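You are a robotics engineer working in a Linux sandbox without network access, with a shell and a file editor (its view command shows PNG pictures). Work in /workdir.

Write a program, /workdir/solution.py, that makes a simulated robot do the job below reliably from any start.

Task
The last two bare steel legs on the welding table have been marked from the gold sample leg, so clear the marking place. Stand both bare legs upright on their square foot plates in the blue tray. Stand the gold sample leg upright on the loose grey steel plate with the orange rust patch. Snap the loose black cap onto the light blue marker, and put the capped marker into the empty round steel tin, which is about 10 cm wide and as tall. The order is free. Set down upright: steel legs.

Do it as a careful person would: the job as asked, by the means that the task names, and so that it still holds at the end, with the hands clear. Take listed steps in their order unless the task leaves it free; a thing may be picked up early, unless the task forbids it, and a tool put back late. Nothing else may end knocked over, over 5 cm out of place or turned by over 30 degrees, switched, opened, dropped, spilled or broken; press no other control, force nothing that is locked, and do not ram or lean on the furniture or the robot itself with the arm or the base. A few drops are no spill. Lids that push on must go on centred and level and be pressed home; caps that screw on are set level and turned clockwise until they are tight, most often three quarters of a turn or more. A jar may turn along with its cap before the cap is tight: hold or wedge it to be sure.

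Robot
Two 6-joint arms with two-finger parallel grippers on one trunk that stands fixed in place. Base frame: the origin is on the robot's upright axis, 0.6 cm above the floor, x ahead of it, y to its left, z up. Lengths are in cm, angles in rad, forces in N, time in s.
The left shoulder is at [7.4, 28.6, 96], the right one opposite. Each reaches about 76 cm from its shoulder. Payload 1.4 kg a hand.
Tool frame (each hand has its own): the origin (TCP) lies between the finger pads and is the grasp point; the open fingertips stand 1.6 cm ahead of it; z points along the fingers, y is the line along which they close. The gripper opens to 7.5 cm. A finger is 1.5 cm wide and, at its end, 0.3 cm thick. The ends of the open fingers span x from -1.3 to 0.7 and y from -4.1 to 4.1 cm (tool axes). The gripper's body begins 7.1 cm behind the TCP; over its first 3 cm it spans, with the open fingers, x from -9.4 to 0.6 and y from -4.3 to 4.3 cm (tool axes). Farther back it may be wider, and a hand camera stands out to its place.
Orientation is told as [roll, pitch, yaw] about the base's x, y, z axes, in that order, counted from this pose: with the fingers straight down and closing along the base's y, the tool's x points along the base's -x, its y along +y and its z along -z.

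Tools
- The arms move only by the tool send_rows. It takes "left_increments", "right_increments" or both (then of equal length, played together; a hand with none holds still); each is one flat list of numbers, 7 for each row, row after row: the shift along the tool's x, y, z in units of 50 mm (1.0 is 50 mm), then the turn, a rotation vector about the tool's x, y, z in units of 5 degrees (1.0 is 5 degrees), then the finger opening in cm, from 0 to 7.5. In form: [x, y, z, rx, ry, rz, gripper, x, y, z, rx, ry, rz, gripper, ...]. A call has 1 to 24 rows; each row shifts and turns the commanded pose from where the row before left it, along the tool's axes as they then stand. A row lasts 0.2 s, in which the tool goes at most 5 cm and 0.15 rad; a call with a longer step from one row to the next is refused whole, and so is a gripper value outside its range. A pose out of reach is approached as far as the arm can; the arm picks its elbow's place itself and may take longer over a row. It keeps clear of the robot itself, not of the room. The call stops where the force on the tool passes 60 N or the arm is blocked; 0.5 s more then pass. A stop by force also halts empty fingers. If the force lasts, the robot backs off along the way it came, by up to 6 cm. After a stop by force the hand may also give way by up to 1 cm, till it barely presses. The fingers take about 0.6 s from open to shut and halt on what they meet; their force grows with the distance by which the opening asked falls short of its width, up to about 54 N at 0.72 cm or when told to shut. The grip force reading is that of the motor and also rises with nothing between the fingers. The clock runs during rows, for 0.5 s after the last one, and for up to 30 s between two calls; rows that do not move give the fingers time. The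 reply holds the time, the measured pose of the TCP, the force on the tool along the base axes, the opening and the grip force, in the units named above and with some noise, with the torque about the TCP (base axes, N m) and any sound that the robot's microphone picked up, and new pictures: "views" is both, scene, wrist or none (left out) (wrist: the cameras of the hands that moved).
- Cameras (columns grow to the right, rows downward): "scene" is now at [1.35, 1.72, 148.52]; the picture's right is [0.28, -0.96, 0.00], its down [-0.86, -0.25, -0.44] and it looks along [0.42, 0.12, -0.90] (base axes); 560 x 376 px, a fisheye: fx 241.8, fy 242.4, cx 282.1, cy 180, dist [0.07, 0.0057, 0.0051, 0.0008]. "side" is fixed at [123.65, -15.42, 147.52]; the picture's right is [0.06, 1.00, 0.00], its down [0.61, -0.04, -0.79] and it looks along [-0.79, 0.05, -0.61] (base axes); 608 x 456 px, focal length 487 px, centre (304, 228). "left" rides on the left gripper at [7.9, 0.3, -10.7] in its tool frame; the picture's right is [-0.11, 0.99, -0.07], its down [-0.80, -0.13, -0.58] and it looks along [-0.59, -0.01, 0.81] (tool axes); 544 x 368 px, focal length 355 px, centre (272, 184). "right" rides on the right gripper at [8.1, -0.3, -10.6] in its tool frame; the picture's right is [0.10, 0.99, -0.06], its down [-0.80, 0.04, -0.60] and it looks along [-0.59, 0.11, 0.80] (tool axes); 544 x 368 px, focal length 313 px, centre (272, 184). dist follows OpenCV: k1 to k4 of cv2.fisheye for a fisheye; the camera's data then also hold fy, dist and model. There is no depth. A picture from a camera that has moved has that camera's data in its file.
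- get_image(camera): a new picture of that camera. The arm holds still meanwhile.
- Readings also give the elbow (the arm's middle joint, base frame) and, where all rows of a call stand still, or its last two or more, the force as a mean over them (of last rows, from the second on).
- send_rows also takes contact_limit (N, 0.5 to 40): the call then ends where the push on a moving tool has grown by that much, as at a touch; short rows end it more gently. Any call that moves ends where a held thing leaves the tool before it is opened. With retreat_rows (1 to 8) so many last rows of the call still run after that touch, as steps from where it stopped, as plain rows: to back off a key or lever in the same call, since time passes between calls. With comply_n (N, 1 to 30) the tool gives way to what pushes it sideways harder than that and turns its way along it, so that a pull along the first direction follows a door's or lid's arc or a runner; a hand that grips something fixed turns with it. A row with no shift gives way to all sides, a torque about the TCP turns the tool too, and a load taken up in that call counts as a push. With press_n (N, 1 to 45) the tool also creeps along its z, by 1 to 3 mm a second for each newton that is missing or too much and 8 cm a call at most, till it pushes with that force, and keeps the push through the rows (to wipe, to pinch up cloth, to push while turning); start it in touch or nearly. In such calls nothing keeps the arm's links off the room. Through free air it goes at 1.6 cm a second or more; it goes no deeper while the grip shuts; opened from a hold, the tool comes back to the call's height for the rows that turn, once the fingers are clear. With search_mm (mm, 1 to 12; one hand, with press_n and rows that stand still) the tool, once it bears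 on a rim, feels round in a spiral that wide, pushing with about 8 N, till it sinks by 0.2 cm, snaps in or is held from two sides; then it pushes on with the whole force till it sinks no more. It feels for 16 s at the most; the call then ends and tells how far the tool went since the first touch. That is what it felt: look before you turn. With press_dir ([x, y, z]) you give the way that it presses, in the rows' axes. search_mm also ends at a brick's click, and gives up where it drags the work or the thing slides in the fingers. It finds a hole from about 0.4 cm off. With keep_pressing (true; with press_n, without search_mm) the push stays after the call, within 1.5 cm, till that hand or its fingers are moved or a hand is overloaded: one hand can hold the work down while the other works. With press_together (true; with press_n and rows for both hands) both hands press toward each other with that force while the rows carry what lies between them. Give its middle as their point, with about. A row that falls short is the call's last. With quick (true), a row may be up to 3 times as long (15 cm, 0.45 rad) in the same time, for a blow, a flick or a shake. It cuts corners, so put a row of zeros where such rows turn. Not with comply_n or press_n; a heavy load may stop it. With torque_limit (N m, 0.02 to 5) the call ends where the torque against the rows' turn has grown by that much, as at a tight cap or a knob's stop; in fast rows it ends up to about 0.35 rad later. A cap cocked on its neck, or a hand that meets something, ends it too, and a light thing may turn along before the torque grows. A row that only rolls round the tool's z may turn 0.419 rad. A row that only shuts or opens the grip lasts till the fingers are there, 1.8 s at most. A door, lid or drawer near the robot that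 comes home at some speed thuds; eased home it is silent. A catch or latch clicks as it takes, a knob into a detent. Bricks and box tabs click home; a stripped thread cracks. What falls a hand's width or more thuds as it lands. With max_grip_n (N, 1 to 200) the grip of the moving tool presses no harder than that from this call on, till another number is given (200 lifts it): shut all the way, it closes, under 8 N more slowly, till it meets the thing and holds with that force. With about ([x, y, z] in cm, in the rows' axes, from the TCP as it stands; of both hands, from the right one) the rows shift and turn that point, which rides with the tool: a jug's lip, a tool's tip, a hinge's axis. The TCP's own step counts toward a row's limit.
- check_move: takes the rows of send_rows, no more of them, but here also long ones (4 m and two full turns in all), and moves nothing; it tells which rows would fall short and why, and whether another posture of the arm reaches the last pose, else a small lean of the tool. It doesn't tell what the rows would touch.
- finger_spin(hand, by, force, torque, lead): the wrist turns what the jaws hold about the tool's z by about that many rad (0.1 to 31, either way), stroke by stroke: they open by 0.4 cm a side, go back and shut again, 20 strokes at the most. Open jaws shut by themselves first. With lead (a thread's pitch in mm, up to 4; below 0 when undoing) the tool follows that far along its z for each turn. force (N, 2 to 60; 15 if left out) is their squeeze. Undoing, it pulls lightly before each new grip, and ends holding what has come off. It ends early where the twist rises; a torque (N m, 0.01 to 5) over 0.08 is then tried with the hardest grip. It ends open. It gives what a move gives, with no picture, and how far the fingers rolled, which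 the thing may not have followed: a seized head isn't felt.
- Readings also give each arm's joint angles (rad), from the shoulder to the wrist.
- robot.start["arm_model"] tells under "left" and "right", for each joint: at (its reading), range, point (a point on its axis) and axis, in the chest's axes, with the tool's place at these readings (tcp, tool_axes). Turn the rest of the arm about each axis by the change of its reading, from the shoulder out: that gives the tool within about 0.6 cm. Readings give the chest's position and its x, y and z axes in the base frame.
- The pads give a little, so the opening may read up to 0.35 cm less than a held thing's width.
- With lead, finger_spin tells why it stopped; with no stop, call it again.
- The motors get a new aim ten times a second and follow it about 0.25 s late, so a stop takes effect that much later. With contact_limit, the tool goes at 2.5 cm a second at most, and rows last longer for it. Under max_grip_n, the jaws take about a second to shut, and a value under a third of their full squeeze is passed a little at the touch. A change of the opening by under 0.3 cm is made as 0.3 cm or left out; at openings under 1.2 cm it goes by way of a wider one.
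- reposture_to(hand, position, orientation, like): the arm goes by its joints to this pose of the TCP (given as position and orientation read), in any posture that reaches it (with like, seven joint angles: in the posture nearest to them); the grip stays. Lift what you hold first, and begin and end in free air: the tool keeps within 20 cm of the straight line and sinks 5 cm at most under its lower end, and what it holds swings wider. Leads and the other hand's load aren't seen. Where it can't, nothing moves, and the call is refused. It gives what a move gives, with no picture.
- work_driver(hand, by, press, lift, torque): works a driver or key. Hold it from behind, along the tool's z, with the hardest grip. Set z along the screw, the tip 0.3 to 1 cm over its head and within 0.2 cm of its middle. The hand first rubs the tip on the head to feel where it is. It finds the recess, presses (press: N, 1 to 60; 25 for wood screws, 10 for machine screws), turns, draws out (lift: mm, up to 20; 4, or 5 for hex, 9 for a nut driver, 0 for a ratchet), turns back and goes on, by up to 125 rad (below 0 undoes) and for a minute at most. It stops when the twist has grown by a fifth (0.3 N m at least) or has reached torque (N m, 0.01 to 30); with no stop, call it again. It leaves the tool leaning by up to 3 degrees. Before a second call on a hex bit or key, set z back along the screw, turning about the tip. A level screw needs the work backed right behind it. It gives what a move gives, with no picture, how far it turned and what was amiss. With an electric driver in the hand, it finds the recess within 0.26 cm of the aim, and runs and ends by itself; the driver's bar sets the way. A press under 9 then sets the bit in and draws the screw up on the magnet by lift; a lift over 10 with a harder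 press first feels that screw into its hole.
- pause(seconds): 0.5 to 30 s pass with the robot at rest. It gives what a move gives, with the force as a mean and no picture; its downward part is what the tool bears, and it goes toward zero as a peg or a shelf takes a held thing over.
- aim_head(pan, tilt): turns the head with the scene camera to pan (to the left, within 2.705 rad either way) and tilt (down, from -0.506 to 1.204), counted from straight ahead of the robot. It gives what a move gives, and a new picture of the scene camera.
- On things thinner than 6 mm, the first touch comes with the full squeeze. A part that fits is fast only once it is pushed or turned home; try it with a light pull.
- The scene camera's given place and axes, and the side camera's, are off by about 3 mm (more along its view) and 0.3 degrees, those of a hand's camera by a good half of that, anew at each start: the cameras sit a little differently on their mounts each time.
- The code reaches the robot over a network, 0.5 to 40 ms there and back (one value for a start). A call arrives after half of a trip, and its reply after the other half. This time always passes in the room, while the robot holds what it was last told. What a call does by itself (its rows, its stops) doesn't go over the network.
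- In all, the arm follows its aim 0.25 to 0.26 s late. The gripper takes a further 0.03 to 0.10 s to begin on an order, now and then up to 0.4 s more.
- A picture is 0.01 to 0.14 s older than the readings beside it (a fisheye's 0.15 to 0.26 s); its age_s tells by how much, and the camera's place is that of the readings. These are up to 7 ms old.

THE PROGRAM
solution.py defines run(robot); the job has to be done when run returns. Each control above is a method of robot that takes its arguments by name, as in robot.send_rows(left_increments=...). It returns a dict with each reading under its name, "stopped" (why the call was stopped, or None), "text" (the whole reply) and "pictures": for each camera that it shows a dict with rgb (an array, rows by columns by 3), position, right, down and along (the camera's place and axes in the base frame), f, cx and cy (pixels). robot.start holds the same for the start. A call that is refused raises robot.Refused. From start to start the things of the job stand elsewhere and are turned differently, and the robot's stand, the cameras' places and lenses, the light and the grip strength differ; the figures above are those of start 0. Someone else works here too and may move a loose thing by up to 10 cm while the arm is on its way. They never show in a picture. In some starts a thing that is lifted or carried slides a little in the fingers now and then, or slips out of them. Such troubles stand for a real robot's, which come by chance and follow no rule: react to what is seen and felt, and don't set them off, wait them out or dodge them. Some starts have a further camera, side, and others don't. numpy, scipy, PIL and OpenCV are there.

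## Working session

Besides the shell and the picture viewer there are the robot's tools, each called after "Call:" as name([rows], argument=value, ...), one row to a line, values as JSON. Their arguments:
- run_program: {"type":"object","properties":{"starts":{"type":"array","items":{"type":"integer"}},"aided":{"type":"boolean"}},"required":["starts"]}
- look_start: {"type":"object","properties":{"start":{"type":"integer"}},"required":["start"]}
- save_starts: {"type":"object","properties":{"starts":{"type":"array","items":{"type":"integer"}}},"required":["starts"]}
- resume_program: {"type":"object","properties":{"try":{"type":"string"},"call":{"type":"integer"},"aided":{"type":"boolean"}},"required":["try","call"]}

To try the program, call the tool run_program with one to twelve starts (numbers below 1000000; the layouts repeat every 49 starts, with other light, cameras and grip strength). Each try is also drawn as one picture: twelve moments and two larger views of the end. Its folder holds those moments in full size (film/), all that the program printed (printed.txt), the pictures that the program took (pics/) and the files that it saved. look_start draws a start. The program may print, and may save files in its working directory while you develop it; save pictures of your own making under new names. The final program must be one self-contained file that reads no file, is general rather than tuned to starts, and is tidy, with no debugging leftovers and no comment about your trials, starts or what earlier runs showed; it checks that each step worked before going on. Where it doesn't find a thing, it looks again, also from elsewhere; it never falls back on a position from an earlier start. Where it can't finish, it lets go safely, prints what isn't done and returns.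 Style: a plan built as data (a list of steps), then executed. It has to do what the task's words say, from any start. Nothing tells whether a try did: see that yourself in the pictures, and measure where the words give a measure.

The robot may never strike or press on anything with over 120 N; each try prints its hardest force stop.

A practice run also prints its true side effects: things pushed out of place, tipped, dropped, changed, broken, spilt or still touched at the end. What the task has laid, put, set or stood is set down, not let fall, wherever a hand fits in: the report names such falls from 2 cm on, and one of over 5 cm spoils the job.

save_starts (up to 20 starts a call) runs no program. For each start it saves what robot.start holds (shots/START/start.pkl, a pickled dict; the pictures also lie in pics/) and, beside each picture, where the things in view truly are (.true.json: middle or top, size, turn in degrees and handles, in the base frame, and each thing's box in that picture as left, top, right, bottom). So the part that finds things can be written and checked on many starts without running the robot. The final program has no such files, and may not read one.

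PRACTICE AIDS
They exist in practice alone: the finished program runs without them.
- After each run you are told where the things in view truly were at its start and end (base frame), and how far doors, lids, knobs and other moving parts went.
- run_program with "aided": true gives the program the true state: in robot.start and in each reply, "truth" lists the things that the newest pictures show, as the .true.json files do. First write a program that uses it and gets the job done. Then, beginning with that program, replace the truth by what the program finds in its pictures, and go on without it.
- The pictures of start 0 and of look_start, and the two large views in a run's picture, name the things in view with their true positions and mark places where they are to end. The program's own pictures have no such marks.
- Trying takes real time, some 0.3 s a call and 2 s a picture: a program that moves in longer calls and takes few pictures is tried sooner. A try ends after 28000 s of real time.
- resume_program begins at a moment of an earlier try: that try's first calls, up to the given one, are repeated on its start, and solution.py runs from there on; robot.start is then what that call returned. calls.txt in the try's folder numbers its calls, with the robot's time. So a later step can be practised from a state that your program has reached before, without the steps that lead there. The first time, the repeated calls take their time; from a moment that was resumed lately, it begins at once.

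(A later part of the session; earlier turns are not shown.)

```bash
cd /workdir && wc -l src/* && cat src/70_look* 
```

```text
    16 src/00_head.py
   178 src/10_geometry.py
   198 src/20_space.py
   194 src/25_things.py
   151 src/30_view.py
    59 src/35_estimate.py
   204 src/40_arm.py
   361 src/50_scene.py
   196 src/60_plan.py
   317 src/70_look.py
   120 src/75_joint.py
   131 src/80_job.py
  2125 total


# ---------------------------------------------------------------- going and looking

SIGHT = unit(np.array([0, -0.24, 1]))
LOW_CARRY, HIGH_CARRY = 2.0, 4.5


class Worker:
    """Moves the hands about, looks for things, and takes them up and sets them down."""

    def __init__(self, robot, kinds):
        self.link = Link(robot)
        self.scene = Scene(self.link, kinds)
        self.planner = Planner(self.scene)
        self.arms = self.planner.arms

    def travel(self, arm, goal):
        thing, start = arm.held, arm.aim
        floor = self.scene.table + (0 if self.planner.ground else OVER_ALL)
        space, heavy = self.scene.space_now(arm, floor), bool(thing and thing.heavy)
        space.solids += [Cluster(other.balls(hand_balls(other.gap))) for other in self.arms if other is not arm]
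        if heavy:
            standing = floor + inv(thing.local)[2, 3]
            start = shifted(start, (max(goal[2, 3], standing + HIGH_CARRY) - start[2, 3]) * UP)
        for gap in (1.8, 1.0) if thing else (5.0, 2.5, 1.0):
            poses = space.route(start, goal, gap, level=heavy)
            if poses is not None and heavy:
                heights = np.where(self.planner.inland(carried(poses, space.load)) > -1.5, LOW_CARRY, HIGH_CARRY)
                return self.carry(arm, replace(space, floor=-np.inf).lowered(poses, standing + heights - 0.3, 2.6))
            if poses is not None:
                return arm.follow(poses[1:])
        self.planner.shunned[arm].append(goal)
        raise Setback(f"there is no free way for the {arm.side} arm")

    def carry(self, arm, poses):
        """Take a leg along the poses, a few at a time. If it catches or the grip changes, it has slid down."""
        arm.move(poses[0])
        for part in np.array_split(poses[1:], (len(poses) + 1) // 3):
            before = arm.aim
            arm.follow(part)
            if arm.grip_changed() or norm(arm.error) > 2.8:
                arm.follow([*part[::-1], before, *straight(before, shifted(before, 3 * UP), 1)])
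                arm.held.slid(3)
                arm.weigh()
                raise Setback(f"the {arm.held.name} slid or caught on something")

    def park(self, but=None):
        """Take the hands out of the way; one that holds a thing stays over the table."""
        for arm in self.arms:
            reach, azimuth = (33, 0.75) if arm.held else (26, 2.2)
            base = flat(*arm.kinematics.base, np.sign(arm.kinematics.base[1]) * azimuth)
            pose = base @ hand_pose((reach, 0, 5), 0, 0.25)
            if arm is not but and apart(arm.aim, pose)[0] > 5:
                self.travel(arm, pose)

    def go(self, arm, goal):
        self.park(but=arm)
        self.travel(arm, goal)

    def viewpoints(self, arm, target, shunned):
        """Tool poses, high over all things, from which the hand's camera faces the target; with their costs."""
        heading, tilt, height = grid(np.arange(0, 6.2, 0.15), np.arange(-0.3, 0.9, 0.1), (4.5, 8)).T
        poses = hand_pose(np.outer(self.scene.table + OVER_ALL + height, UP), heading, tilt)
        cameras = poses @ arm.camera
        rays = cameras[:, :3, :3] @ SIGHT
        distances = (target[2] - cameras[:, 2, 3]) / rays[:, 2]
        eyes = target - distances[:, None] * rays
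        poses = shifted(poses, eyes - cameras[:, :3, 3])
        costs = self.scene.space_now(arm, self.scene.table + OVER_ALL - 2).strain(poses[:, None]) + 3 * bool(arm.held)
        costs += 0.12 * distances + 0.25 * norm(arm.kinematics.angles(poses) - arm.goal, axis=1)
        blinds = self.scene.solids(but=[thing for thing in self.scene.resting() if norm(thing.place - target) < 4])
        for point in target + ring(3, 3, 0, 6):
            costs += 0.7 * np.any([solid.hides(eyes, point) for solid in blinds], 0)
        for eye in shunned:
            costs += 4 * np.exp(-(norm(eyes - eye, axis=1) / 14) ** 2)
        return poses, costs

    def look_at(self, target, shunned=(), arms=None):
        """Bring a hand's camera to bear on the target, away from the shunned viewpoints; tells which arm."""
        arms = arms or self.arms
        poses, costs = map(np.array, zip(*(self.viewpoints(arm, target, shunned) for arm in arms)))
        choice = cheapest(costs, "place to look from")
        arm = arms[choice[0]]
        arm.opening = 0 if arm.held else OPEN
        self.go(arm, poses[choice])
        return arm

    def confirm(self, thing):
        """Whether a hand's camera shows the whole thing at or near its supposed place."""
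        shunned = []
        for attempt in range(4):
            arm = self.look_at(thing.place, shunned)
            before = thing.place
            match = self.scene.update(arm.side, thing)[thing]
            stayed = norm(thing.place - before) < 2.5
            thing.sure = bool(match.merit > 0.44 and match.shown > 0.65 and stayed)
            if thing.sure:
                thing.last_seen = thing.pose
            if thing.sure or attempt and match.merit < 0.38:
                break
            shunned.append((arm.pose @ arm.camera)[:3, 3])
        return thing.sure

    def spot(self, view, thing):
        """Poses, best first, where the head's picture seems to show the thing."""
        guesses = self.scene.guesses(view, thing, self.scene.middle(), 70, self.scene.resting(but=[thing]))
        return [pose for score, pose in guesses[:3] if score > 0.2]

    def hiding_places(self, view, thing):
        """Places to search, beginning near where the thing was and with those that the head's picture hides."""
        middle, camera = self.scene.middle(), view.told_pose
        places = middle + grid(span(45, 15), span(45, 15), [0])
        places = places[SHELF.distance(places + 8 * UP) > -2]
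        around = places[:, None] + ring(8, 8, 0)
        hidden = ~view.shows(apply(inv(camera), around)) | SHELF.hides(around, camera[:3, 3])
        start = 0.6 * middle if thing.last_seen is None else thing.last_seen[:3, 3]
        return places[np.argsort(norm((places - start)[:, :2], axis=1) - 20 * hidden.mean(1))[:20]]

    def locate(self, thing):
        """Get a close look at the thing: where it was, where the head sees it, or wherever a hand does."""
        self.free_hands(but=[arm.held for arm in self.arms if arm.held and not arm.held.heavy])
        if thing.known and self.confirm(thing):
            return
        thing.lose()
        self.park()
        overview = self.scene.view("scene")
        for pose in self.spot(overview, thing):
            thing.rests(pose, 1.0)
            if self.confirm(thing):
                return
            thing.lose()
        for place in self.hiding_places(overview, thing):
            with suppress(Setback):
                view = self.scene.view(self.look_at(place).side)
                self.scene.check(view)
                if self.scene.seek(view, thing, place, 26).good and self.confirm(thing):
                    return
            thing.lose()
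        raise Setback(f"the {thing.name} is nowhere to be seen")

    def overlook(self, things):
        """Note those of the things that the head sees."""
        view, new = self.scene.view("scene"), [thing for thing in things if not thing.known]
        for thing in new:
            for pose in self.spot(view, thing)[:1]:
                thing.rests(pose, 1.0)
        for thing, match in self.scene.check(view).items():
            if thing in new and match.merit < 0.36:
                thing.lose()

    def calibrate(self, arm):
        """Learn anew how the arm's readings err, from a clear view of the things; tells whether there was one."""
        estimate = self.scene.estimate
        places = sorted((thing.place for thing in self.scene.resting()), key=lambda place: norm(place - arm.kinematics.base))
        arm.forget()
        for group in filter(None, (places, places[:4], places[:2], places[:1], places[1:2])):
            with suppress(Setback):
                view = self.scene.view(self.look_at(np.mean(group, 0), arms=[arm]).side)
                before = estimate.mean.copy(), estimate.covariance.copy()
                if sum(match.weight for match in self.scene.check(view).values() if match.good) > 0.23:
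                    return True
                estimate.mean, estimate.covariance = before
        return False

    def recalibrate(self):
        if self.planner.ground:
            self.free_hands()
            self.park()
            self.scene.update("scene")
            for arm in self.arms:
                self.calibrate(arm)

    def survey(self):
        """Find the first thing and then all others with the head, and make sure of each with a hand's camera."""
        things = list(self.scene.things.values())
        self.park()
        self.overlook(things[:1])
        self.overlook(things)
        in_doubt = [arm for arm in self.arms if not self.calibrate(arm)]
        for thing in sorted(things, key=lambda thing: not thing.known):
            if not thing.sure:
                self.locate(thing)
        for arm in in_doubt:
            self.calibrate(arm)
        self.planner.note_ground()

    def recheck(self, arm, thing, cameras, must_see=True):
        """Refine the thing's place from where the arm stands; a setback if it is no longer there."""
        before = thing.pose
        for camera in cameras:
            match = self.scene.update(camera)[thing]
            distance, angle = apart(before, thing.pose)
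            if distance > 2.5 or angle > 0.3 and thing.kind.period > 1:
                raise Setback(f"the {thing.name} has moved")
            if match.good or match.shown > 0.2 and match.merit > 0.3 + 0.15 * match.shown:
                return
            must_see = must_see or match.shown > 0.5 and match.merit < 0.22 + 0.15 * match.shown
        if must_see:
            thing.sure = False
            raise Setback(f"the {thing.name} isn't seen in its place")

    def take(self, arm, thing, grasp):
        grip = thing.kind.grip
        arm.opening = grip.opening
        self.go(arm, backed(thing.pose @ grasp))
        self.recheck(arm, thing, (arm.side, "scene"))
        goal = thing.pose @ grasp
        arm.move(backed(goal, 5))
        arm.move(goal if grip.weight else shifted(goal, 0.8 * UP), 1)
        arm.settle()
        if not grip.weight and arm.touch(0.8):
            self.scene.felt_table(arm)
        arm.fingers(0)
        if not 0.8 < arm.gap < 2.5:
            self.planner.shunned[arm].append(goal)
            self.let_go(arm, grip.opening)
            raise Setback(f"the fingers missed the {thing.name}")
        thing.held_by(arm, grasp)
        arm.lift_point = apply(thing.local, [grip.balance])[0]
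        arm.follow([arm.aim] * 3, grip.weight)
        arm.move(shifted(arm.aim, (LOW_CARRY if grip.weight else LIFT) * UP), 0.7)
        if grip.weight:
            arm.weigh()
            if arm.grip_changed() and arm.touch(0, 5):
                self.let_go(arm, grip.opening)
                raise Setback(f"the {thing.name} slid in the fingers")

    def let_go(self, arm, opening):
        arm.follow([arm.aim] * 3, 0.0)
        arm.unload()
        if arm.held:
            arm.held.left(0.7)
        arm.fingers(opening)
        arm.move(backed(arm.aim), 1)

    def put(self, arm, goals, support=None):
        """Set the held thing down at the best of the goals, which go with the support if that has shifted."""
        thing = arm.held
        grasp = inv(thing.local)
        pose = goals.poses[cheapest(self.planner.strain(arm, thing, grasp[None], goals)[0], f"place for the {thing.name}")]
        self.go(arm, shifted(pose @ grasp, goals.hover * UP))
        if support:
            before = support.pose
            self.recheck(arm, support, (arm.side, "scene"), must_see=False)
            pose = support.pose @ inv(before) @ pose
        hover = shifted(pose @ grasp, goals.hover * UP)
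        arm.move(hover)
        arm.settle(0.2)
        weight, landed = arm.lift, arm.touch(goals.hover, 5.5)
        excess = thing.place[2] - pose[2, 3]
        if not landed or support and excess > 2.6:
            arm.move(shifted(hover, 2 * UP), lift=weight)
            if landed:
                thing.slid(min(excess, 3))
                support.sure = False
            raise Setback(f"the {thing.name} didn't come down where it should")
        self.let_go(arm, goals.opening or thing.kind.grip.opening)
        self.scene.check(self.scene.view(arm.side))

    def free_hands(self, but=()):
        for arm in self.arms:
            if arm.held and arm.held not in but:
                self.put(arm, self.planner.on_table(arm.held))

    def fetch(self, things, finishes):
        """Get the things into the hands, with grasps that suit what is to come. For each way to go on,
        finishes tells what it costs with each thing, by arm and grasp."""
        self.free_hands(but=things)
        for thing in things:
            thing.sure = False
        for _ in range(4 * len(things)):
            for thing in things:
                if not (thing.holder or thing.sure):
                    self.locate(thing)
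            ways = [list(map(self.planner.choose, things, tables)) for tables in finishes()]
            best, = cheapest(np.array([sum(choice.cost for choice in way) for way in ways]), "fitting grasp")
            due = [choice for choice in ways[best] if choice.stop or not choice.thing.holder]
            if not due:
                return
            choice = min(due, key=lambda choice: not choice.stop)
            if choice.arm.held is not choice.thing:
                self.free_hands(but=[thing for thing in things if thing is not choice.arm.held])
                self.take(choice.arm, choice.thing, choice.grasp)
            if choice.stop:
                self.put(choice.arm, choice.stop)
            elif len(due) == 1:
                return
        raise Setback("no fitting grasp was got")

    def bring(self, thing, goals, support):
        """Put the thing at one of the goals on the support; these are worked out anew as the scene changes."""
        if not (support.sure and thing.holder and thing.heavy):
            self.locate(support)
        self.fetch([thing], lambda: [[self.planner.leaving(thing, goals()).min(-1, initial=np.inf)]])
        self.put(thing.holder, goals(), support)

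    def recover(self):
        """After a setback: note what has left the fingers, and draw the hands back."""
        for arm in self.arms:
            if arm.held and arm.gap < 0.6:
                arm.held.left(1.5)
                arm.unload()
                arm.move(backed(arm.aim, 3))

    def withdraw(self):
        """Set down what is held, on a free place or else right below, and take the hands away."""
        with suppress(Setback):
            self.recover()
            self.free_hands()
        for arm in self.arms:
            with suppress(Setback):
                self.recover()
                if arm.held and arm.touch(arm.held.place[2] - self.scene.table):
                    self.let_go(arm, arm.held.kind.grip.opening)
        with suppress(Setback):
            self.park()
```

```bash
cd /workdir && cat src/50_scene*
```

```text
# ---------------------------------------------------------------- the scene

TABLE_GUESS, TABLE_DOUBT = 72.0, 1.5
REACH = 91
HEAD_TILT = 0.95
HEAD_ERROR = (0.3, 0.3, 0.5, 0.006, 0.006, 0.006)
FINGER_HULLS = [np.vstack([grid((0.9, -1), (-0.1, 0.55), [1.9]), grid((1.1, -4.5), (-0.1, 1.0), [-1.2])]),
                np.vstack([grid((1.1, -4.5), (-0.1, 1.0), [-1.2]), grid([1.4], (-0.1, 3), (-4.3, -6.6)),
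                           grid([-9.4], (-0.1, 3), (-5.1, -6.6))])]
PALM_CORNERS = grid((-9.4, 0.8), (-4.6, 4.6), (-6.4, -9))
BALL_CORNERS = unit(grid(*[(-1, 0, 1)] * 3))


def best_first(trials):
    return sorted(trials, key=lambda trial: -trial[0])


class Thing:
    """A thing of the job. Its pose is kept from the table top, or from the hand that holds it."""

    def __init__(self, scene, name, kind):
        self.scene, self.name, self.kind = scene, name, kind
        self.slots, self.size = scene.estimate.add(np.ones(6)), scene.estimate.add([0.015])
        self.local = self.holder = self.grasp = self.last_seen = None
        self.sure, self.right_way_round = False, 0.0

    @property
    def known(self):
        return self.local is not None

    @property
    def heavy(self):
        return self.kind.grip.weight > 0

    @property
    def pose(self):
        return self.pose_in(self.scene.estimate.mean)

    @property
    def place(self):
        return self.pose[:3, 3]

    @property
    def solids(self):
        pose = self.pose
        return [solid.at(pose) for solid in self.kind.solids]

    def pose_in(self, state):
        if self.holder:
            parent = self.holder.pose_at(self.holder.angles, state)
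        else:
            parent = frame((TABLE_GUESS + state[..., self.scene.height]) * UP)
        return parent @ self.local @ nudge(state[..., self.slots])

    def lose(self):
        if self.holder:
            self.holder.held = None
        self.local, self.holder, self.sure = None, None, False

    def rests(self, pose, doubt):
        """Note that the thing rests at about this place."""
        self.lose()
        self.local = flat(*pose[:2, 3], self.scene.floor_at(pose[:2, 3]) + self.kind.rest, yaw_of(pose))
        self.scene.estimate.fade(self.slots, (doubt, doubt, 0.04, 0.004, 0.004, doubt / 8), 0)

    def left(self, doubt):
        """Note that the thing has left the fingers."""
        self.rests(self.pose, doubt)
        self.last_seen = self.pose

    def held_by(self, arm, grasp):
        """Note that the arm holds the thing by this pose of the tool in the thing's frame."""
        self.lose()
        self.local, self.holder, arm.held = inv(grasp), arm, self
        self.grasp = norm(self.kind.grip.grasps - grasp, axis=(1, 2)).argmin()
        self.scene.estimate.fade(self.slots, (0.4, 0.05, 0.12, 0, 0.03, 0.015), 0)

    def slid(self, distance):
        """Note that a leg hangs this much lower in the fingers, as far as its post allows."""
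        spare = self.heavy * max(LEG_HEIGHT - inv(self.local)[2, 3], 0)
        self.local = inv(self.holder.pose) @ shifted(self.pose, -min(distance, spare) * UP)

    def unmoved(self, state):
        """Whether the thing would rest where it was last seen or left."""
        return self.last_seen is not None and np.less(apart(self.last_seen, self.pose_in(state)), (1.8, 0.15)).all()

    def weigh_direction(self, evidence):
        """Take in how much a picture speaks for its lying this way round."""
        self.right_way_round = 0.4 * abs(self.right_way_round) + evidence
        if self.right_way_round < 0:
            self.rests(self.pose @ flat(0, 0, 0, np.pi), 0.3)


@dataclass
class Match:
    """How a thing fits a picture, and the estimate that would follow from it."""
    thing: Thing
    local: np.ndarray
    mean: np.ndarray
    covariance: np.ndarray
    shown: float = 0.0
    merit: float = 0.0

    @property
    def good(self):
        return self.merit > 0.42

    @property
    def weight(self):
        return self.shown * (self.merit - 0.3)

    def believe(self):
        estimate = self.thing.scene.estimate
        self.thing.local, estimate.mean, estimate.covariance = self.local, self.mean.copy(), self.covariance.copy()


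class Scene:
    """Where the things are, as the pictures have shown them."""

    def __init__(self, link, kinds):
        self.link, self.estimate = link, Estimate()
        self.height = self.estimate.add([TABLE_DOUBT])
        self.head = np.array(link.reading["pictures"]["scene"]["position"])
        self.ahead = turn(link.reading["head pan, tilt"][0] * UP) @ (55, 0, TABLE_GUESS)
        self.arms = {side: Arm(link, self.estimate, side) for side in SIDES}
        self.mounts = {side: self.estimate.add([0.15] * 3 + [0.003] * 3) for side in SIDES}
        self.mounts["scene"] = self.estimate.add(HEAD_ERROR)
        self.things = {name: Thing(self, name, kind) for name, kind in kinds.items()}

    @property
    def table(self):
        return TABLE_GUESS + self.estimate.mean[self.height[0]]

    def resting(self, but=()):
        return [thing for thing in self.things.values() if thing.known and not thing.holder and thing not in but]

    def middle(self):
        """The middle of the things; till one is found, where the head faced at the start."""
        return np.mean([thing.place for thing in self.resting()] or [self.ahead], 0)

    def solids(self, but=()):
        return TRUNK + [solid for thing in self.things.values() if thing.known and thing not in but
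                        for solid in thing.solids]

    def supports_at(self, place):
        foot = np.array([*place[:2], self.table + 0.1])
        return [thing for thing in self.resting() if thing.kind.floor and thing.solids[-1].distance(foot) < 0.2]

    def floor_at(self, place):
        """How far over the table a thing at this place stands."""
        return max([thing.kind.floor for thing in self.supports_at(place)], default=0)

    def stacked_with(self, thing):
        return [other for other in self.resting(but=[thing])
                if other in self.supports_at(thing.place) or thing in self.supports_at(other.place)]

    def intrudes(self, thing, state):
        """Whether the thing would reach into one whose place is sure."""
        if not thing.kind.grip:
            return False
        solids = [solid for other in self.resting(but=[thing]) if other.sure for solid in other.solids]
        return clearance(carried(thing.pose_in(state)[None], thing.kind.grip.bulk), solids)[0] < -0.62

    def space(self, arm, opening, floor=-np.inf, but=()):
        """The free space for an arm among the things."""
        return Space(arm.kinematics, self.estimate.mean[arm.offsets], self.solids(but), floor, opening)

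    def space_now(self, arm, floor):
        """The free space for an arm as it is, with what it holds."""
        space = self.space(arm, max(arm.gap, arm.opening), floor, but=[arm.held])
        if arm.held:
            space.load = carried(arm.held.local, arm.held.kind.grip.balls)
        return space

    def felt_table(self, arm):
        """Take in that this arm's fingertips rest on the table."""
        _, tilt, lean = hand_turns(arm.pose)
        angles, drop = arm.angles, fingertip_drop(tilt) + abs(lean) * arm.gap / 2
        arm.age()
        self.estimate.impose(
            lambda state: arm.pose_at(angles, state)[..., 2, 3:] - drop - TABLE_GUESS - state[..., self.height], 0.15)

    def camera_pose(self, view, state):
        pose = view.told_pose @ nudge(state[..., self.mounts[view.camera]])
        if view.camera in SIDES:
            arm = self.arms[view.camera]
            angles = arm.angles
            pose = arm.pose_at(angles, state) @ inv(arm.kinematics.pose(angles)) @ pose
        return pose

    def relative(self, view, thing, state):
        """From the thing's frame, at its true size, to the camera's."""
        sizing = 1 + state[..., None, thing.size] * (1, 1, 1, 0)
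        return inv(self.camera_pose(view, state)) @ thing.pose_in(state) * sizing

    def face(self, place):
        pan, tilt = self.link.reading["head pan, tilt"]
        wanted = float(np.arctan2(place[1], place[0]))
        if abs(pan - wanted) > 0.45 or abs(tilt - HEAD_TILT) > 0.1:
            self.link.call("aim_head", pan=wanted, tilt=HEAD_TILT)
            self.estimate.fade(self.mounts["scene"], HEAD_ERROR, 0.9)

    def view(self, camera, in_front=()):
        """A new picture, with the robot's own parts left out, except behind the things known to be in front."""
        if camera == "scene":
            self.face(in_front[-1].place if in_front else self.middle())
        view = View(camera, self.link.call("get_image", camera=camera)["pictures"][camera])
        to_camera = inv(self.camera_pose(view, self.estimate.mean))
        own = self.arms.get(camera)
        for near in (False, True):
            for arm in (arm for arm in self.arms.values() if (arm is own) == near):
                arm.age()
                fingers = [(hull + (0, arm.gap / 2, 0)) * (1, sign, 1) for hull in FINGER_HULLS for sign in (-1, 1)]
                for corners in fingers + [PALM_CORNERS]:
                    view.mark(apply(to_camera @ arm.pose, corners))
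                for ball in arm.balls(PALM_BALLS)[:6 if near else None]:
                    view.mark(apply(to_camera, ball[:3] + min(ball[3], 5) * BALL_CORNERS))
            for thing in (thing for thing in in_front if (thing.holder is own) == near):
                length, width, _ = thing.kind.solids[0].half + (0.4 if near else 1.0)
                start = -length if near else inv(thing.local)[0, 3] + 1.6
                view.mark(apply(to_camera @ thing.pose, grid((start, length), (-width, width), (-width, width))), free=1)
        top = apply(to_camera, self.middle() + grid(span(40, 2), span(40, 2), [0]))
        top = top[view.shows(top) & ~SHELF.at(to_camera).hides(top, np.zeros(3))]
        if len(top):
            view.table_colour = np.median(sample(view.colour, view.pixels(top)), 0)
        return view

    def edges(self, view, thing, state):
        """The thing's edges that nothing else hides, and how many its whole outline has."""
        to_thing = inv(thing.pose_in(state))
        eye = (to_thing @ self.camera_pose(view, state))[:3, 3]
        outline = thing.kind.outline(eye)
        return unhidden(outline, [solid.at(to_thing) for solid in self.solids(but=[thing])], eye), len(outline)

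    def align(self, view, things, state):
        """The likely state in which these things' outlines lie best on the picture's edges."""
        parts, directions = [], []
        for thing in things:
            edges, relative = self.edges(view, thing, state)[0], self.relative(view, thing, state)
            edges = edges[(abs(view.pixels(apply(relative, edges.mean(1))) - view.centre) < view.centre + 30).all(1)]
            if len(edges):
                parts.append((thing, edges.mean(1)))
                directions.extend(view.direction(apply(relative, edges)))
        if len(directions) < 8:
            return state

        def middles(states):
            return np.concatenate([apply(self.relative(view, thing, states), points) for thing, points in parts], -2)

        return self.estimate.explore(state, lambda states: view.pixels(middles(states)),
                                     lambda states, sharp: view.response(middles(states), directions, sharp).sum(-1))

    def match(self, view, thing, state):
        """Fit one thing to the picture, beginning near this state."""
        match = Match(thing, thing.local, self.align(view, [thing], state), self.estimate.covariance)
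        edges, whole = self.edges(view, thing, match.mean)
        middles = edges.mean(1)
        for reach in (3, 2, 1.5, 1.5):
            relative = self.relative(view, thing, match.mean)
            seen = apply(relative, edges)
            shown = view.shows(seen.mean(1)).sum()
            if shown < 8:
                return match
            normals, shifts, clear = view.trace(seen, reach)
            slopes = self.estimate.slopes(
                lambda states: view.pixels(apply(self.relative(view, thing, states), middles)), match.mean)
            noise = 0.4 + 0.04 * view.focal[0] / norm(seen.mean(1), axis=1)
            fitting = clear / (1 + (shifts / (reach * noise)) ** 4)
            weights = np.sqrt(fitting * min(1, 20 / shown)) / noise
            match.mean, match.covariance = self.estimate.weigh(
                match.mean, (dot(slopes, normals) * weights).T, shifts * weights)
        support = fitting + view.response(seen.mean(1), view.direction(seen), True)
        match.shown = shown / whole
        match.merit = (support.sum() / 2 / (shown + 3) + 0.06 * view.likeness(thing.kind, relative)
                       + 0.04 * thing.unmoved(match.mean))
        return match

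    def check(self, view, things=None):
        """Bring the estimate up to date with a picture; tells how these things, or all resting ones, match it."""
        things = things or self.resting()
        for thing in self.resting():
            self.estimate.loosen(thing.slots, (0.08, 0.08, 0, 0, 0, 0.01))
        state = self.align(view, things, self.estimate.mean)
        matches = {thing: self.match(view, thing, state) for thing in things}
        for thing in sorted(matches, key=lambda thing: -matches[thing].merit * matches[thing].shown):
            if matches[thing].shown:
                matches[thing] = self.match(view, thing, state)
            if matches[thing].good:
                matches[thing].believe()
                state = self.estimate.mean
        return matches

    def guesses(self, view, thing, around, radius, rivals):
        """Scores and poses, best first, where the picture looks most like the thing, clear of the rivals."""
        kind, camera = thing.kind, self.camera_pose(view, self.estimate.mean)
        step = 0.4 if view.camera in SIDES else 0.7
        places = grid(around[0] + span(radius, step), around[1] + span(radius, step), [self.table + kind.rest])
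        reach = np.min([norm(places - arm.kinematics.base, axis=1) for arm in self.arms.values()], 0)
        places = places[(reach < REACH) & (norm((places - around)[:, :2], axis=1) < radius)]
        places = places[view.shows(apply(inv(camera), places)) & ~SHELF.hides(places, camera[:3, 3])]
        for rival in rivals:
            places = places[norm(places - rival.place, axis=1) > rival.kind.core + kind.core]
        first = replace(kind, cues=kind.cues[:1])
        likeness = [view.likeness(first, inv(camera) @ shifted(flat(0, 0, 0, yaw), places))
                    for yaw in np.arange(0, kind.period, 0.5)]
        places = places[np.max(likeness, 0) > 0.2]
        tiles, tile_of = np.unique(places // (17 * step), axis=0, return_inverse=True)
        rough = best_first(trial for tile in range(len(tiles)) for trial in best_first(
            view.scan(kind, camera, places[tile_of == tile], np.arange(0, kind.period, 0.3 * step), False))[:10])
        shifts, turns = step * grid(span(1.2, 0.3), span(1.2, 0.3), [0]), step * span(0.2, 0.1)
        fine = [best_first(view.scan(kind, camera, pose[:3, 3] + shifts, yaw_of(pose) + turns, True))[0]
                for _, pose in rough[:80]]
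        found = []
        for score, pose in best_first((score - 0.003 * norm(pose[:3, 3] - around), pose) for score, pose in fine):
            if all(norm((pose - better)[:3, 3]) > radius / 8 for _, better in found):
                found.append((score, pose))
        return found

    def seek(self, view, thing, around, radius, match=None):
        """Look for a better place for the thing than this match gives it; tells the best match."""
        before = Match(thing, thing.local, self.estimate.mean.copy(), self.estimate.covariance.copy())
        twins = [other for other in self.resting(but=[thing]) if other.kind.outline is thing.kind.outline]
        best, sure, least = before, thing.sure, match.weight + 0.03 if match else 0
        starts = [(pose, 1.0) for _, pose in self.guesses(view, thing, around, radius, twins)[:4]]
        if thing.last_seen is not None and not (match and match.good and thing.unmoved(match.mean)):
            starts += [(thing.last_seen, doubt) for doubt in (0.7, 3.0)]
        for pose, doubt in starts:
            if before.local is not None:
                known = yaw_of(before.local)
                pose = flat(*pose[:3, 3], known + wrap(yaw_of(pose) - known, thing.kind.period))
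            thing.rests(pose, doubt)
            trial = self.match(view, thing, self.estimate.mean)
            free = all(apart(twin.pose, thing.pose_in(trial.mean))[0] > 8 for twin in twins)
            if (trial.merit > 0.46 and trial.shown > (0.55 if match else 0.3) and trial.weight > least
                    and free and not self.intrudes(thing, trial.mean)):
                best, sure, least = trial, False, trial.weight
        best.believe()
        thing.sure = sure
        return match if match and best is before else best

    def update(self, camera, wanted=None):
        """Take a picture and follow the things in it, also where they have been moved, singly or as a stack."""
        view = self.view(camera)
        matches = self.check(view)
        for thing in matches:
            match, stack, before = matches[thing], self.stacked_with(thing), thing.pose
            waits = any(other.kind is TRAY and not matches[other].good for other in stack)
            if thing is wanted or match.shown > 0.5 and match.merit < 0.4 and not waits:
                match = matches[thing] = self.seek(view, thing, thing.place, 14, match)
            for other in stack if apart(before, thing.pose)[0] > 1.5 else ():
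                if not matches[other].good:
                    other.rests(thing.pose @ inv(before) @ other.pose, 0.8)
                    other.last_seen = other.pose
                    matches.update(self.check(view, [other]))
            if thing.kind is CAP and match.good and match.shown > 0.9:
                relative = self.relative(view, thing, self.estimate.mean)
                if relative[2, 3] < 45:
                    thing.weigh_direction(view.taper(relative))
        return matches
```

```bash
cd /workdir && cat src/00_head.py src/10_geometry.py src/20_space.py
```

```text
"""Clear the marking place: legs into the tray and onto the plate, capped marker into the tin."""

from contextlib import suppress
from dataclasses import dataclass, replace
from functools import cached_property

import cv2
import numpy as np
from numpy.linalg import inv, norm
from scipy import ndimage
from scipy.spatial import ConvexHull
from scipy.spatial.transform import Rotation

SIDES = ("left", "right")
UP = np.array([0.0, 0.0, 1.0])
FINGERS_DOWN = np.diag([-1.0, 1.0, -1.0])


# ---------------------------------------------------------------- geometry

def turn(vector):
    """Rotation matrix of a rotation vector."""
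    vector = np.array(vector, float)
    return Rotation.from_rotvec(vector.reshape(-1, 3)).as_matrix().reshape(vector.shape + (3,))


def turn_vector(rotation):
    return Rotation.from_matrix(rotation).as_rotvec()


def frame(place, rotation=np.eye(3)):
    """A 4 x 4 pose. Like most functions here, it also takes stacks."""
    pose = np.zeros(np.broadcast_shapes(np.shape(place)[:-1], rotation.shape[:-2]) + (4, 4))
    pose[..., :3, :3], pose[..., :3, 3], pose[..., 3, 3] = rotation, place, 1
    return pose


def flat(x, y, z, yaw):
    x, y, z, yaw = np.broadcast_arrays(x, y, z, yaw)
    return frame(np.stack([x, y, z], -1), turn(yaw[..., None] * UP))


def nudge(twist):
    return frame(twist[..., :3], turn(twist[..., 3:]))


def yaw_of(pose):
    return np.arctan2(pose[..., 1, 0], pose[..., 0, 0])


def shifted(pose, shift):
    """The pose moved along the base axes."""
    return frame(pose[..., :3, 3] + shift, pose[..., :3, :3])


def apply(pose, points):
    """Points (n, 3) carried by one pose or by a stack of poses."""
    return np.asarray(points) @ np.swapaxes(pose[..., :3, :3], -1, -2) + pose[..., None, :3, 3]


def unit(vectors):
    return vectors / np.maximum(norm(vectors, axis=-1, keepdims=True), 1e-9)


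def dot(a, b):
    return (a * b).sum(-1)


def wrap(angle, period=2 * np.pi):
    return (angle + period / 2) % period - period / 2


def apart(a, b):
    """Distance and angle between two poses."""
    return norm(a[:3, 3] - b[:3, 3]), norm(turn_vector(a[:3, :3].T @ b[:3, :3]))


def blend(a, b, part):
    """The pose that lies this part of the way from a to b."""
    vector = turn_vector(a[:3, :3].T @ b[:3, :3])
    return frame(a[:3, 3] + part * (b[:3, 3] - a[:3, 3]), a[:3, :3] @ turn(part * vector))


def straight(a, b, step):
    """Poses after a, up to b, at most step cm (and step / 30 rad) apart."""
    distance, angle = apart(a, b)
    count = int(max(distance, 30 * angle) / step) + 1
    return np.array([blend(a, b, (i + 1) / count) for i in range(count)])


def grid(*axes):
    return np.stack(np.meshgrid(*axes, indexing="ij"), -1).reshape(-1, len(axes))


def span(reach, step):
    return step * np.arange(-round(reach / step), round(reach / step) + 1)


def pinch(margin, least, enough):
    """The cost of a margin: 0 if it is enough, rising to 3 at the least, and infinite below that."""
    return np.where(margin > least, 3 * np.clip((enough - margin) / (enough - least), 0, 1) ** 2, np.inf)


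def hand_pose(place, heading, tilt=0.0, lean=0.0):
    """Fingers down, then tilted toward the heading and leant to its left."""
    turns = np.stack(np.broadcast_arrays(heading, lean, np.negative(tilt)), -1)
    return frame(place, Rotation.from_euler("ZXY", turns).as_matrix() @ FINGERS_DOWN)


def hand_turns(pose):
    """Heading, tilt and lean of a tool pose."""
    heading, lean, tilt = Rotation.from_matrix(pose[..., :3, :3] @ FINGERS_DOWN).as_euler("ZXY").T
    return heading, -tilt, lean


def read_pose(reading, side):
    rotation = Rotation.from_euler("xyz", reading[side + "_orientation"]).as_matrix()
    return frame(reading[side + "_position"], rotation @ FINGERS_DOWN)


class Kinematics:
    """Closed-form kinematics of an arm. Its angles are azimuth, shoulder, elbow,
    wrist pitch, wrist swing and roll; the methods also take stacks."""

    def __init__(self, start, side):
        model = start["arm_model"][side]
        real = norm(model["axis"], axis=1) > 0.5
        axes, points = np.array(model["axis"])[real], np.array(model["point"])[real]
        points = points + start["chest position"]
        tool = frame(np.add(model["tcp"], start["chest position"]),
                     Rotation.from_matrix(np.transpose(model["tool_axes"])).as_matrix())
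        wrist = points[5] + dot(points[4] - points[5], axes[5]) * axes[5]
        self.base = np.array([*points[0, :2], points[1, 2]])
        self.offset = norm(points[1] - self.base)
        self.upper, self.fore = norm(np.diff(points[1:4], axis=0), axis=1)
        self.neck = norm(wrist - points[3])
        self.wrist = apply(inv(tool), [wrist])[0]
        now = self.angles(tool)
        across = np.array([-np.sin(now[0]), np.cos(now[0]), 0])
        own_axes = [UP, across, across, across, np.cross(wrist - points[3], across), tool[:3, 2]]
        travel = (np.array(model["range"]) - np.array(model["at"])[:, None])[real]
        self.limits = np.sort(now[:, None] + np.sign(dot(axes, own_axes))[:, None] * travel)
        self.limits[2, 0] = 0.15

    def angles(self, pose):
        """Angles for a tool pose; out of reach, the elbow's angle is 0."""
        along = pose[..., :3, 2]
        wrist = pose[..., :3, :3] @ self.wrist + pose[..., :3, 3] - self.base
        azimuth = np.arctan2(wrist[..., 1], wrist[..., 0])
        out = unit(wrist * (1, 1, 0))
        across = np.cross(UP, out)
        neck = unit(along - dot(along, across)[..., None] * across)
        hinge = np.cross(neck, across)
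        roll = np.arctan2(-dot(hinge, pose[..., :3, 1]), dot(hinge, pose[..., :3, 0]))
        chord = wrist - self.neck * neck - self.offset * out
        cosine = (dot(chord, chord) - self.upper ** 2 - self.fore ** 2) / (2 * self.upper * self.fore)
        elbow = np.arccos(np.clip(cosine, -1, 1))
        shoulder = (np.arctan2(dot(chord, out), chord[..., 2])
                    - np.arctan2(self.fore * np.sin(elbow), self.upper + self.fore * np.cos(elbow)))
        pitch = wrap(np.arctan2(dot(neck, out), neck[..., 2]) - shoulder - elbow)
        swing = np.arcsin(np.clip(dot(along, across), -1, 1))
        return np.stack([azimuth, shoulder, elbow, pitch, swing, wrap(roll + np.pi)], -1)

    def chain(self, angles):
        """Shoulder, elbow, pitch joint and wrist points, the swing axis and the tool pose."""
        azimuth, shoulder, elbow, pitch, swing, roll = np.moveaxis(np.asarray(angles), -1, 0)[..., None]
        out = np.concatenate([np.cos(azimuth), np.sin(azimuth), 0 * azimuth], -1)
        across = np.cross(UP, out)
        points, slope = [self.base + self.offset * out], 0
        for length, bend in ((self.upper, shoulder), (self.fore, elbow), (self.neck, pitch)):
            slope = slope + bend
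            link = np.sin(slope) * out + np.cos(slope) * UP
            points.append(points[-1] + length * link)
        hinge = np.cross(link, across)
        z = np.cos(swing) * link + np.sin(swing) * across
        x = -np.cos(roll) * hinge - np.sin(roll) * np.cross(z, hinge)
        axes = np.stack([x, np.cross(z, x), z], -1)
        return points, hinge, frame(points[-1] - axes @ self.wrist, axes)

    def pose(self, angles):
        return self.chain(angles)[2]

    def margin(self, angles):
        """How far the tightest joint is from its limit; below 0 the pose can't be had."""
        return np.minimum(angles - self.limits[:, 0], self.limits[:, 1] - angles).min(-1)

    def torques(self, angles, point, force):
        """Joint torques (N cm) that put out a force at a point of the tool."""
        (shoulder, elbow, pitch, wrist), hinge, pose = self.chain(angles)
        place = pose[..., :3, :3] @ point + pose[..., :3, 3]
        across = np.cross(UP, unit(shoulder - self.base))
        joints = ((self.base, UP), (shoulder, across), (elbow, across), (pitch, across),
                  (wrist, hinge), (wrist, pose[..., :3, 2]))
        return np.stack([dot(axis, np.cross(place - pivot, force)) for pivot, axis in joints], -1)


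# ---------------------------------------------------------------- shapes and free space

AMPLE = 6.0


@dataclass
class Solid:
    """A box, with its upright corners rounded; with a wall, a tube open at both ends."""
    pose: np.ndarray
    half: np.ndarray
    corner: float = 0.0
    wall: float = 0.0

    def at(self, pose):
        return Solid(pose @ self.pose, self.half, self.corner, self.wall)

    def distance(self, points):
        beyond = abs((points - self.pose[:3, 3]) @ self.pose[:3, :3]) - self.half
        around = corner_distance(beyond[..., 0] + self.corner, beyond[..., 1] + self.corner) - self.corner
        if self.wall:
            around = abs(around + self.wall / 2) - self.wall / 2
        return corner_distance(around, beyond[..., 2])

    def hides(self, points, eye):
        """Whether the box lies between the eye and each point."""
        origin = (eye - self.pose[:3, 3]) @ self.pose[:3, :3]
        rays = (points - eye) @ self.pose[:3, :3] + 1e-9
        low, high = (0.03 - self.half - origin) / rays, (self.half - 0.03 - origin) / rays
        enter, leave = np.minimum(low, high).max(-1), np.maximum(low, high).min(-1)
        return (enter < leave) & (enter < 1) & (leave > 0)


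@dataclass
class Cluster:
    """Balls (x, y, z, radius) as one solid."""
    balls: np.ndarray

    def distance(self, points):
        return (norm(points[..., None, :] - self.balls[:, :3], axis=-1) - self.balls[:, 3]).min(-1)


def corner_distance(a, b):
    return np.hypot(np.maximum(a, 0), np.maximum(b, 0)) + np.minimum(np.maximum(a, b), 0)


def block(low, high, corner=0.0, wall=0.0):
    return Solid(frame(np.add(low, high) / 2), np.subtract(high, low) / 2, corner, wall)


def beads(a, b, count):
    """A row of balls (x, y, z, radius) from a to b."""
    return np.linspace(a, b, count)


def clearance(balls, solids, floor=-np.inf):
    """Least gap between each set of balls and the solids or the floor, up to AMPLE."""
    centres, radii = balls[..., :3], balls[..., 3]
    middles = centres.mean(1)
    sizes = (norm(centres - middles[:, None], axis=-1) + radii).max(1)
    gaps = np.minimum((centres[..., 2] - radii - floor).min(1), AMPLE)
    for solid in solids:
        near = solid.distance(middles) - sizes < gaps
        gaps[near] = np.minimum(gaps[near], (solid.distance(centres[near]) - radii[near]).min(1))
    return gaps


def carried(pose, balls):
    centres = apply(pose, balls[:, :3])
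    return np.concatenate([centres, np.broadcast_to(balls[:, 3:], centres.shape[:-1] + (1,))], -1)


SHELF = block((-10, -42.5, 77), (16.3, 42.5, 85.8))
TRUNK = [SHELF, block((-7, -3, 85), (-1, 3, 160), 3),
         block((2, 26, 85), (10, 34, 100), 4), block((2, -34, 85), (10, -26, 100), 4)]
FINGER_BALLS = np.array([
    (-0.2, 0.15, 0.85, 0.75), (-0.6, 0.3, -0.7, 1.3), (-0.4, 0.6, -2.6, 1.3), (-2.5, 0.6, -2.8, 1.4),
    (-0.6, 1.5, -5.2, 1.8), (-3.2, 1.5, -5.0, 1.8), (-5.8, 1.5, -5.6, 1.7), (-8.3, 1.5, -6.3, 1.6)])
PALM_BALLS = np.vstack([
    grid((-7.8, -4.4, -1.0), (-2.8, 0, 2.8), [-8.3], [1.9]),
    beads((-4.4, 0, -11, 3.2), (-4.4, 0, -18, 3.3), 3),
    beads((1, 0, -12, 1.0), (6, 0, -12, 1.0), 3), (8.9, 0, -11.9, 2.1)])


def hand_balls(opening):
    finger = FINGER_BALLS + (0, opening / 2, 0, 0)
    return np.vstack([finger, finger * (1, -1, 1, 1), PALM_BALLS])


def link_balls(kinematics, angles):
    """Balls that cover the arm from the shoulder to the wrist's motor."""
    (shoulder, elbow, pitch, wrist), hinge, _ = kinematics.chain(angles)
    centres = [shoulder + part * (elbow - shoulder) for part in (0.1, 0.3, 0.55, 0.8)]
    centres += [elbow + part * (pitch - elbow) for part in (0, 0.25, 0.5, 0.75, 1)]
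    centres = np.stack(centres + [wrist + 6.5 * hinge], -2)
    radii = np.array([4.0, 4.0, 4.0, 4.5, 8.0, 7.5, 6.0, 5.0, 4.6, 4.0])[:, None]
    return np.concatenate([centres, np.broadcast_to(radii, centres.shape[:-1] + (1,))], -1)


def through(stations, to_poses):
    """Tool poses about 2 cm apart along the stations, given in coordinates that to_poses reads."""
    def at(parts):
        return to_poses(np.transpose([np.interp(parts, range(len(stations)), column) for column in stations.T]))

    parts = np.linspace(0, len(stations) - 1, 17)
    steps = np.diff(at(parts), axis=0)
    lengths = np.cumsum([0, *np.maximum(norm(steps[:, :3, 3], axis=1), 20 * norm(steps[:, :3, :3], axis=(1, 2)))])
    return at(np.interp(np.linspace(0, lengths[-1], int(lengths[-1] / 2) + 2), lengths, parts))


@dataclass
class Space:
    """Where one arm, with this opening and load, may go among the solids and over the floor."""
    kinematics: Kinematics
    offsets: np.ndarray
    solids: list
    floor: float
    opening: float
    load: np.ndarray = None

    def margin(self, angles):
        return self.kinematics.margin(angles - self.offsets * (1, 1, 0, 1, 1, 1))

    def room(self, poses, angles):
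        """Clearance of arm, hand and load at each tool pose."""
        parts = [carried(poses, balls) for balls in (hand_balls(self.opening), self.load) if balls is not None]
        shoulder, elbow = (point[:, None] for point in self.kinematics.chain(angles)[0][:2])
        hand = np.concatenate(parts, 1)
        offsets, upper = hand[..., :3] - shoulder, elbow - shoulder
        along = np.clip(dot(offsets, upper) / dot(upper, upper), 0, 1)[..., None]
        own = (norm(offsets - along * upper, axis=-1) - hand[..., 3] - 3.5).min(1)
        parts.append(link_balls(self.kinematics, angles)[:, 3:])
        return np.min([own] + [clearance(balls, self.solids, self.floor) for balls in parts], 0)

    def strain(self, ways):
        """How awkward each row of tool poses is: 0 at best, infinite where it can't be had."""
        strain = np.zeros(len(ways))
        for poses in np.swapaxes(ways, 0, 1):
            able = np.isfinite(strain)
            strain[able] = np.maximum(strain[able], pinch(self.margin(self.kinematics.angles(poses[able])), 0.05, 0.4))
        able = np.isfinite(strain)
        room = [self.room(poses, self.kinematics.angles(poses)) for poses in np.swapaxes(ways[able], 0, 1)]
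        strain[able] += pinch(np.min(room, 0), 0.3, 3.5)
        return strain

    def polar(self, pose):
        """The wrist's reach and azimuth, and the tool's height and turns."""
        x, y, _ = apply(pose, [self.kinematics.wrist])[0] - self.kinematics.base
        heading, tilt, lean = hand_turns(pose)
        azimuth = np.arctan2(y, x)
        return np.array([np.hypot(x, y), azimuth, pose[2, 3], wrap(heading - azimuth), tilt, lean])

    def from_polar(self, states):
        reach, azimuth, z, heading, tilt, lean = states.T
        x, y, _ = self.kinematics.base
        poses = hand_pose(np.c_[x + reach * np.cos(azimuth), y + reach * np.sin(azimuth), z],
                          heading + azimuth, tilt, lean)
        return shifted(poses, poses[:, :3, :3] @ self.kinematics.wrist * (-1, -1, 0))

    def ways(self, start, goal, level, tries=300):
        """Ways with ever wider detours, round the arm's axis or by its joints. Level ones keep the tilt."""
        styles = [(self.polar, self.from_polar, (8, 0.25, 3, 0.6, 0, 0))] if level else [
            (self.polar, self.from_polar, (8, 0.25, 9, 0.5, 0.4, 0.1)),
            (self.kinematics.angles, self.kinematics.pose, (0.25, 0.25, -0.3, 0.3, 0.3, 0.4))]
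        chance = np.random.default_rng(0)
        detours = chance.normal(size=(tries, 3, 6)) * 0.6 + chance.normal(size=(tries, 1, 6)) * 0.8
        detours[..., 2] = abs(detours[..., 2])
        for detour in detours * np.linspace(0, 1.6, tries)[:, None, None]:
            for to_state, to_poses, spread in styles:
                a, b = to_state(start), to_state(goal)
                yield through(np.vstack([a, a + np.outer((0.12, 0.5, 0.88), b - a) + detour * spread, b]), to_poses)

    def route(self, start, goal, gap, level=False):
        """A short way that keeps this gap, as tool poses, or None."""
        ends = np.array([start, goal])
        slack = min(0.03, self.margin(self.kinematics.angles(ends)).min() - 0.02)
        first, last = self.room(ends, self.kinematics.angles(ends))
        for poses in self.ways(start, goal, level) if last > -0.7 else ():
            angles = self.kinematics.angles(poses)
            if self.margin(angles).min() < slack or abs(np.diff(angles, axis=0)).max() > 0.35:
                continue
            growth = 0.07 * gap * np.arange(len(poses))
            needed = np.minimum(gap, np.minimum(first + growth, last + growth[::-1]) - 0.4)
            if (self.room(poses, angles) >= needed).all():
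                return poses
        return None

    def lowered(self, poses, heights, gap):
        """The way sunk toward these heights wherever that leaves the gap; its end stays."""
        drops, free = np.zeros(len(poses)), np.arange(len(poses)) < len(poses) - 1
        for drop in np.arange(0.5, 6, 0.5):
            sunk = shifted(poses, -drop * UP)
            angles = self.kinematics.angles(sunk)
            free &= (sunk[:, 2, 3] > heights) & (self.margin(angles) > 0.03) & (self.room(sunk, angles) > gap)
            drops += 0.5 * free
        steps = abs(np.subtract.outer(range(len(poses)), range(len(poses))))
        return shifted(poses, np.outer(-(drops + 1.5 * steps).min(1), UP))
```

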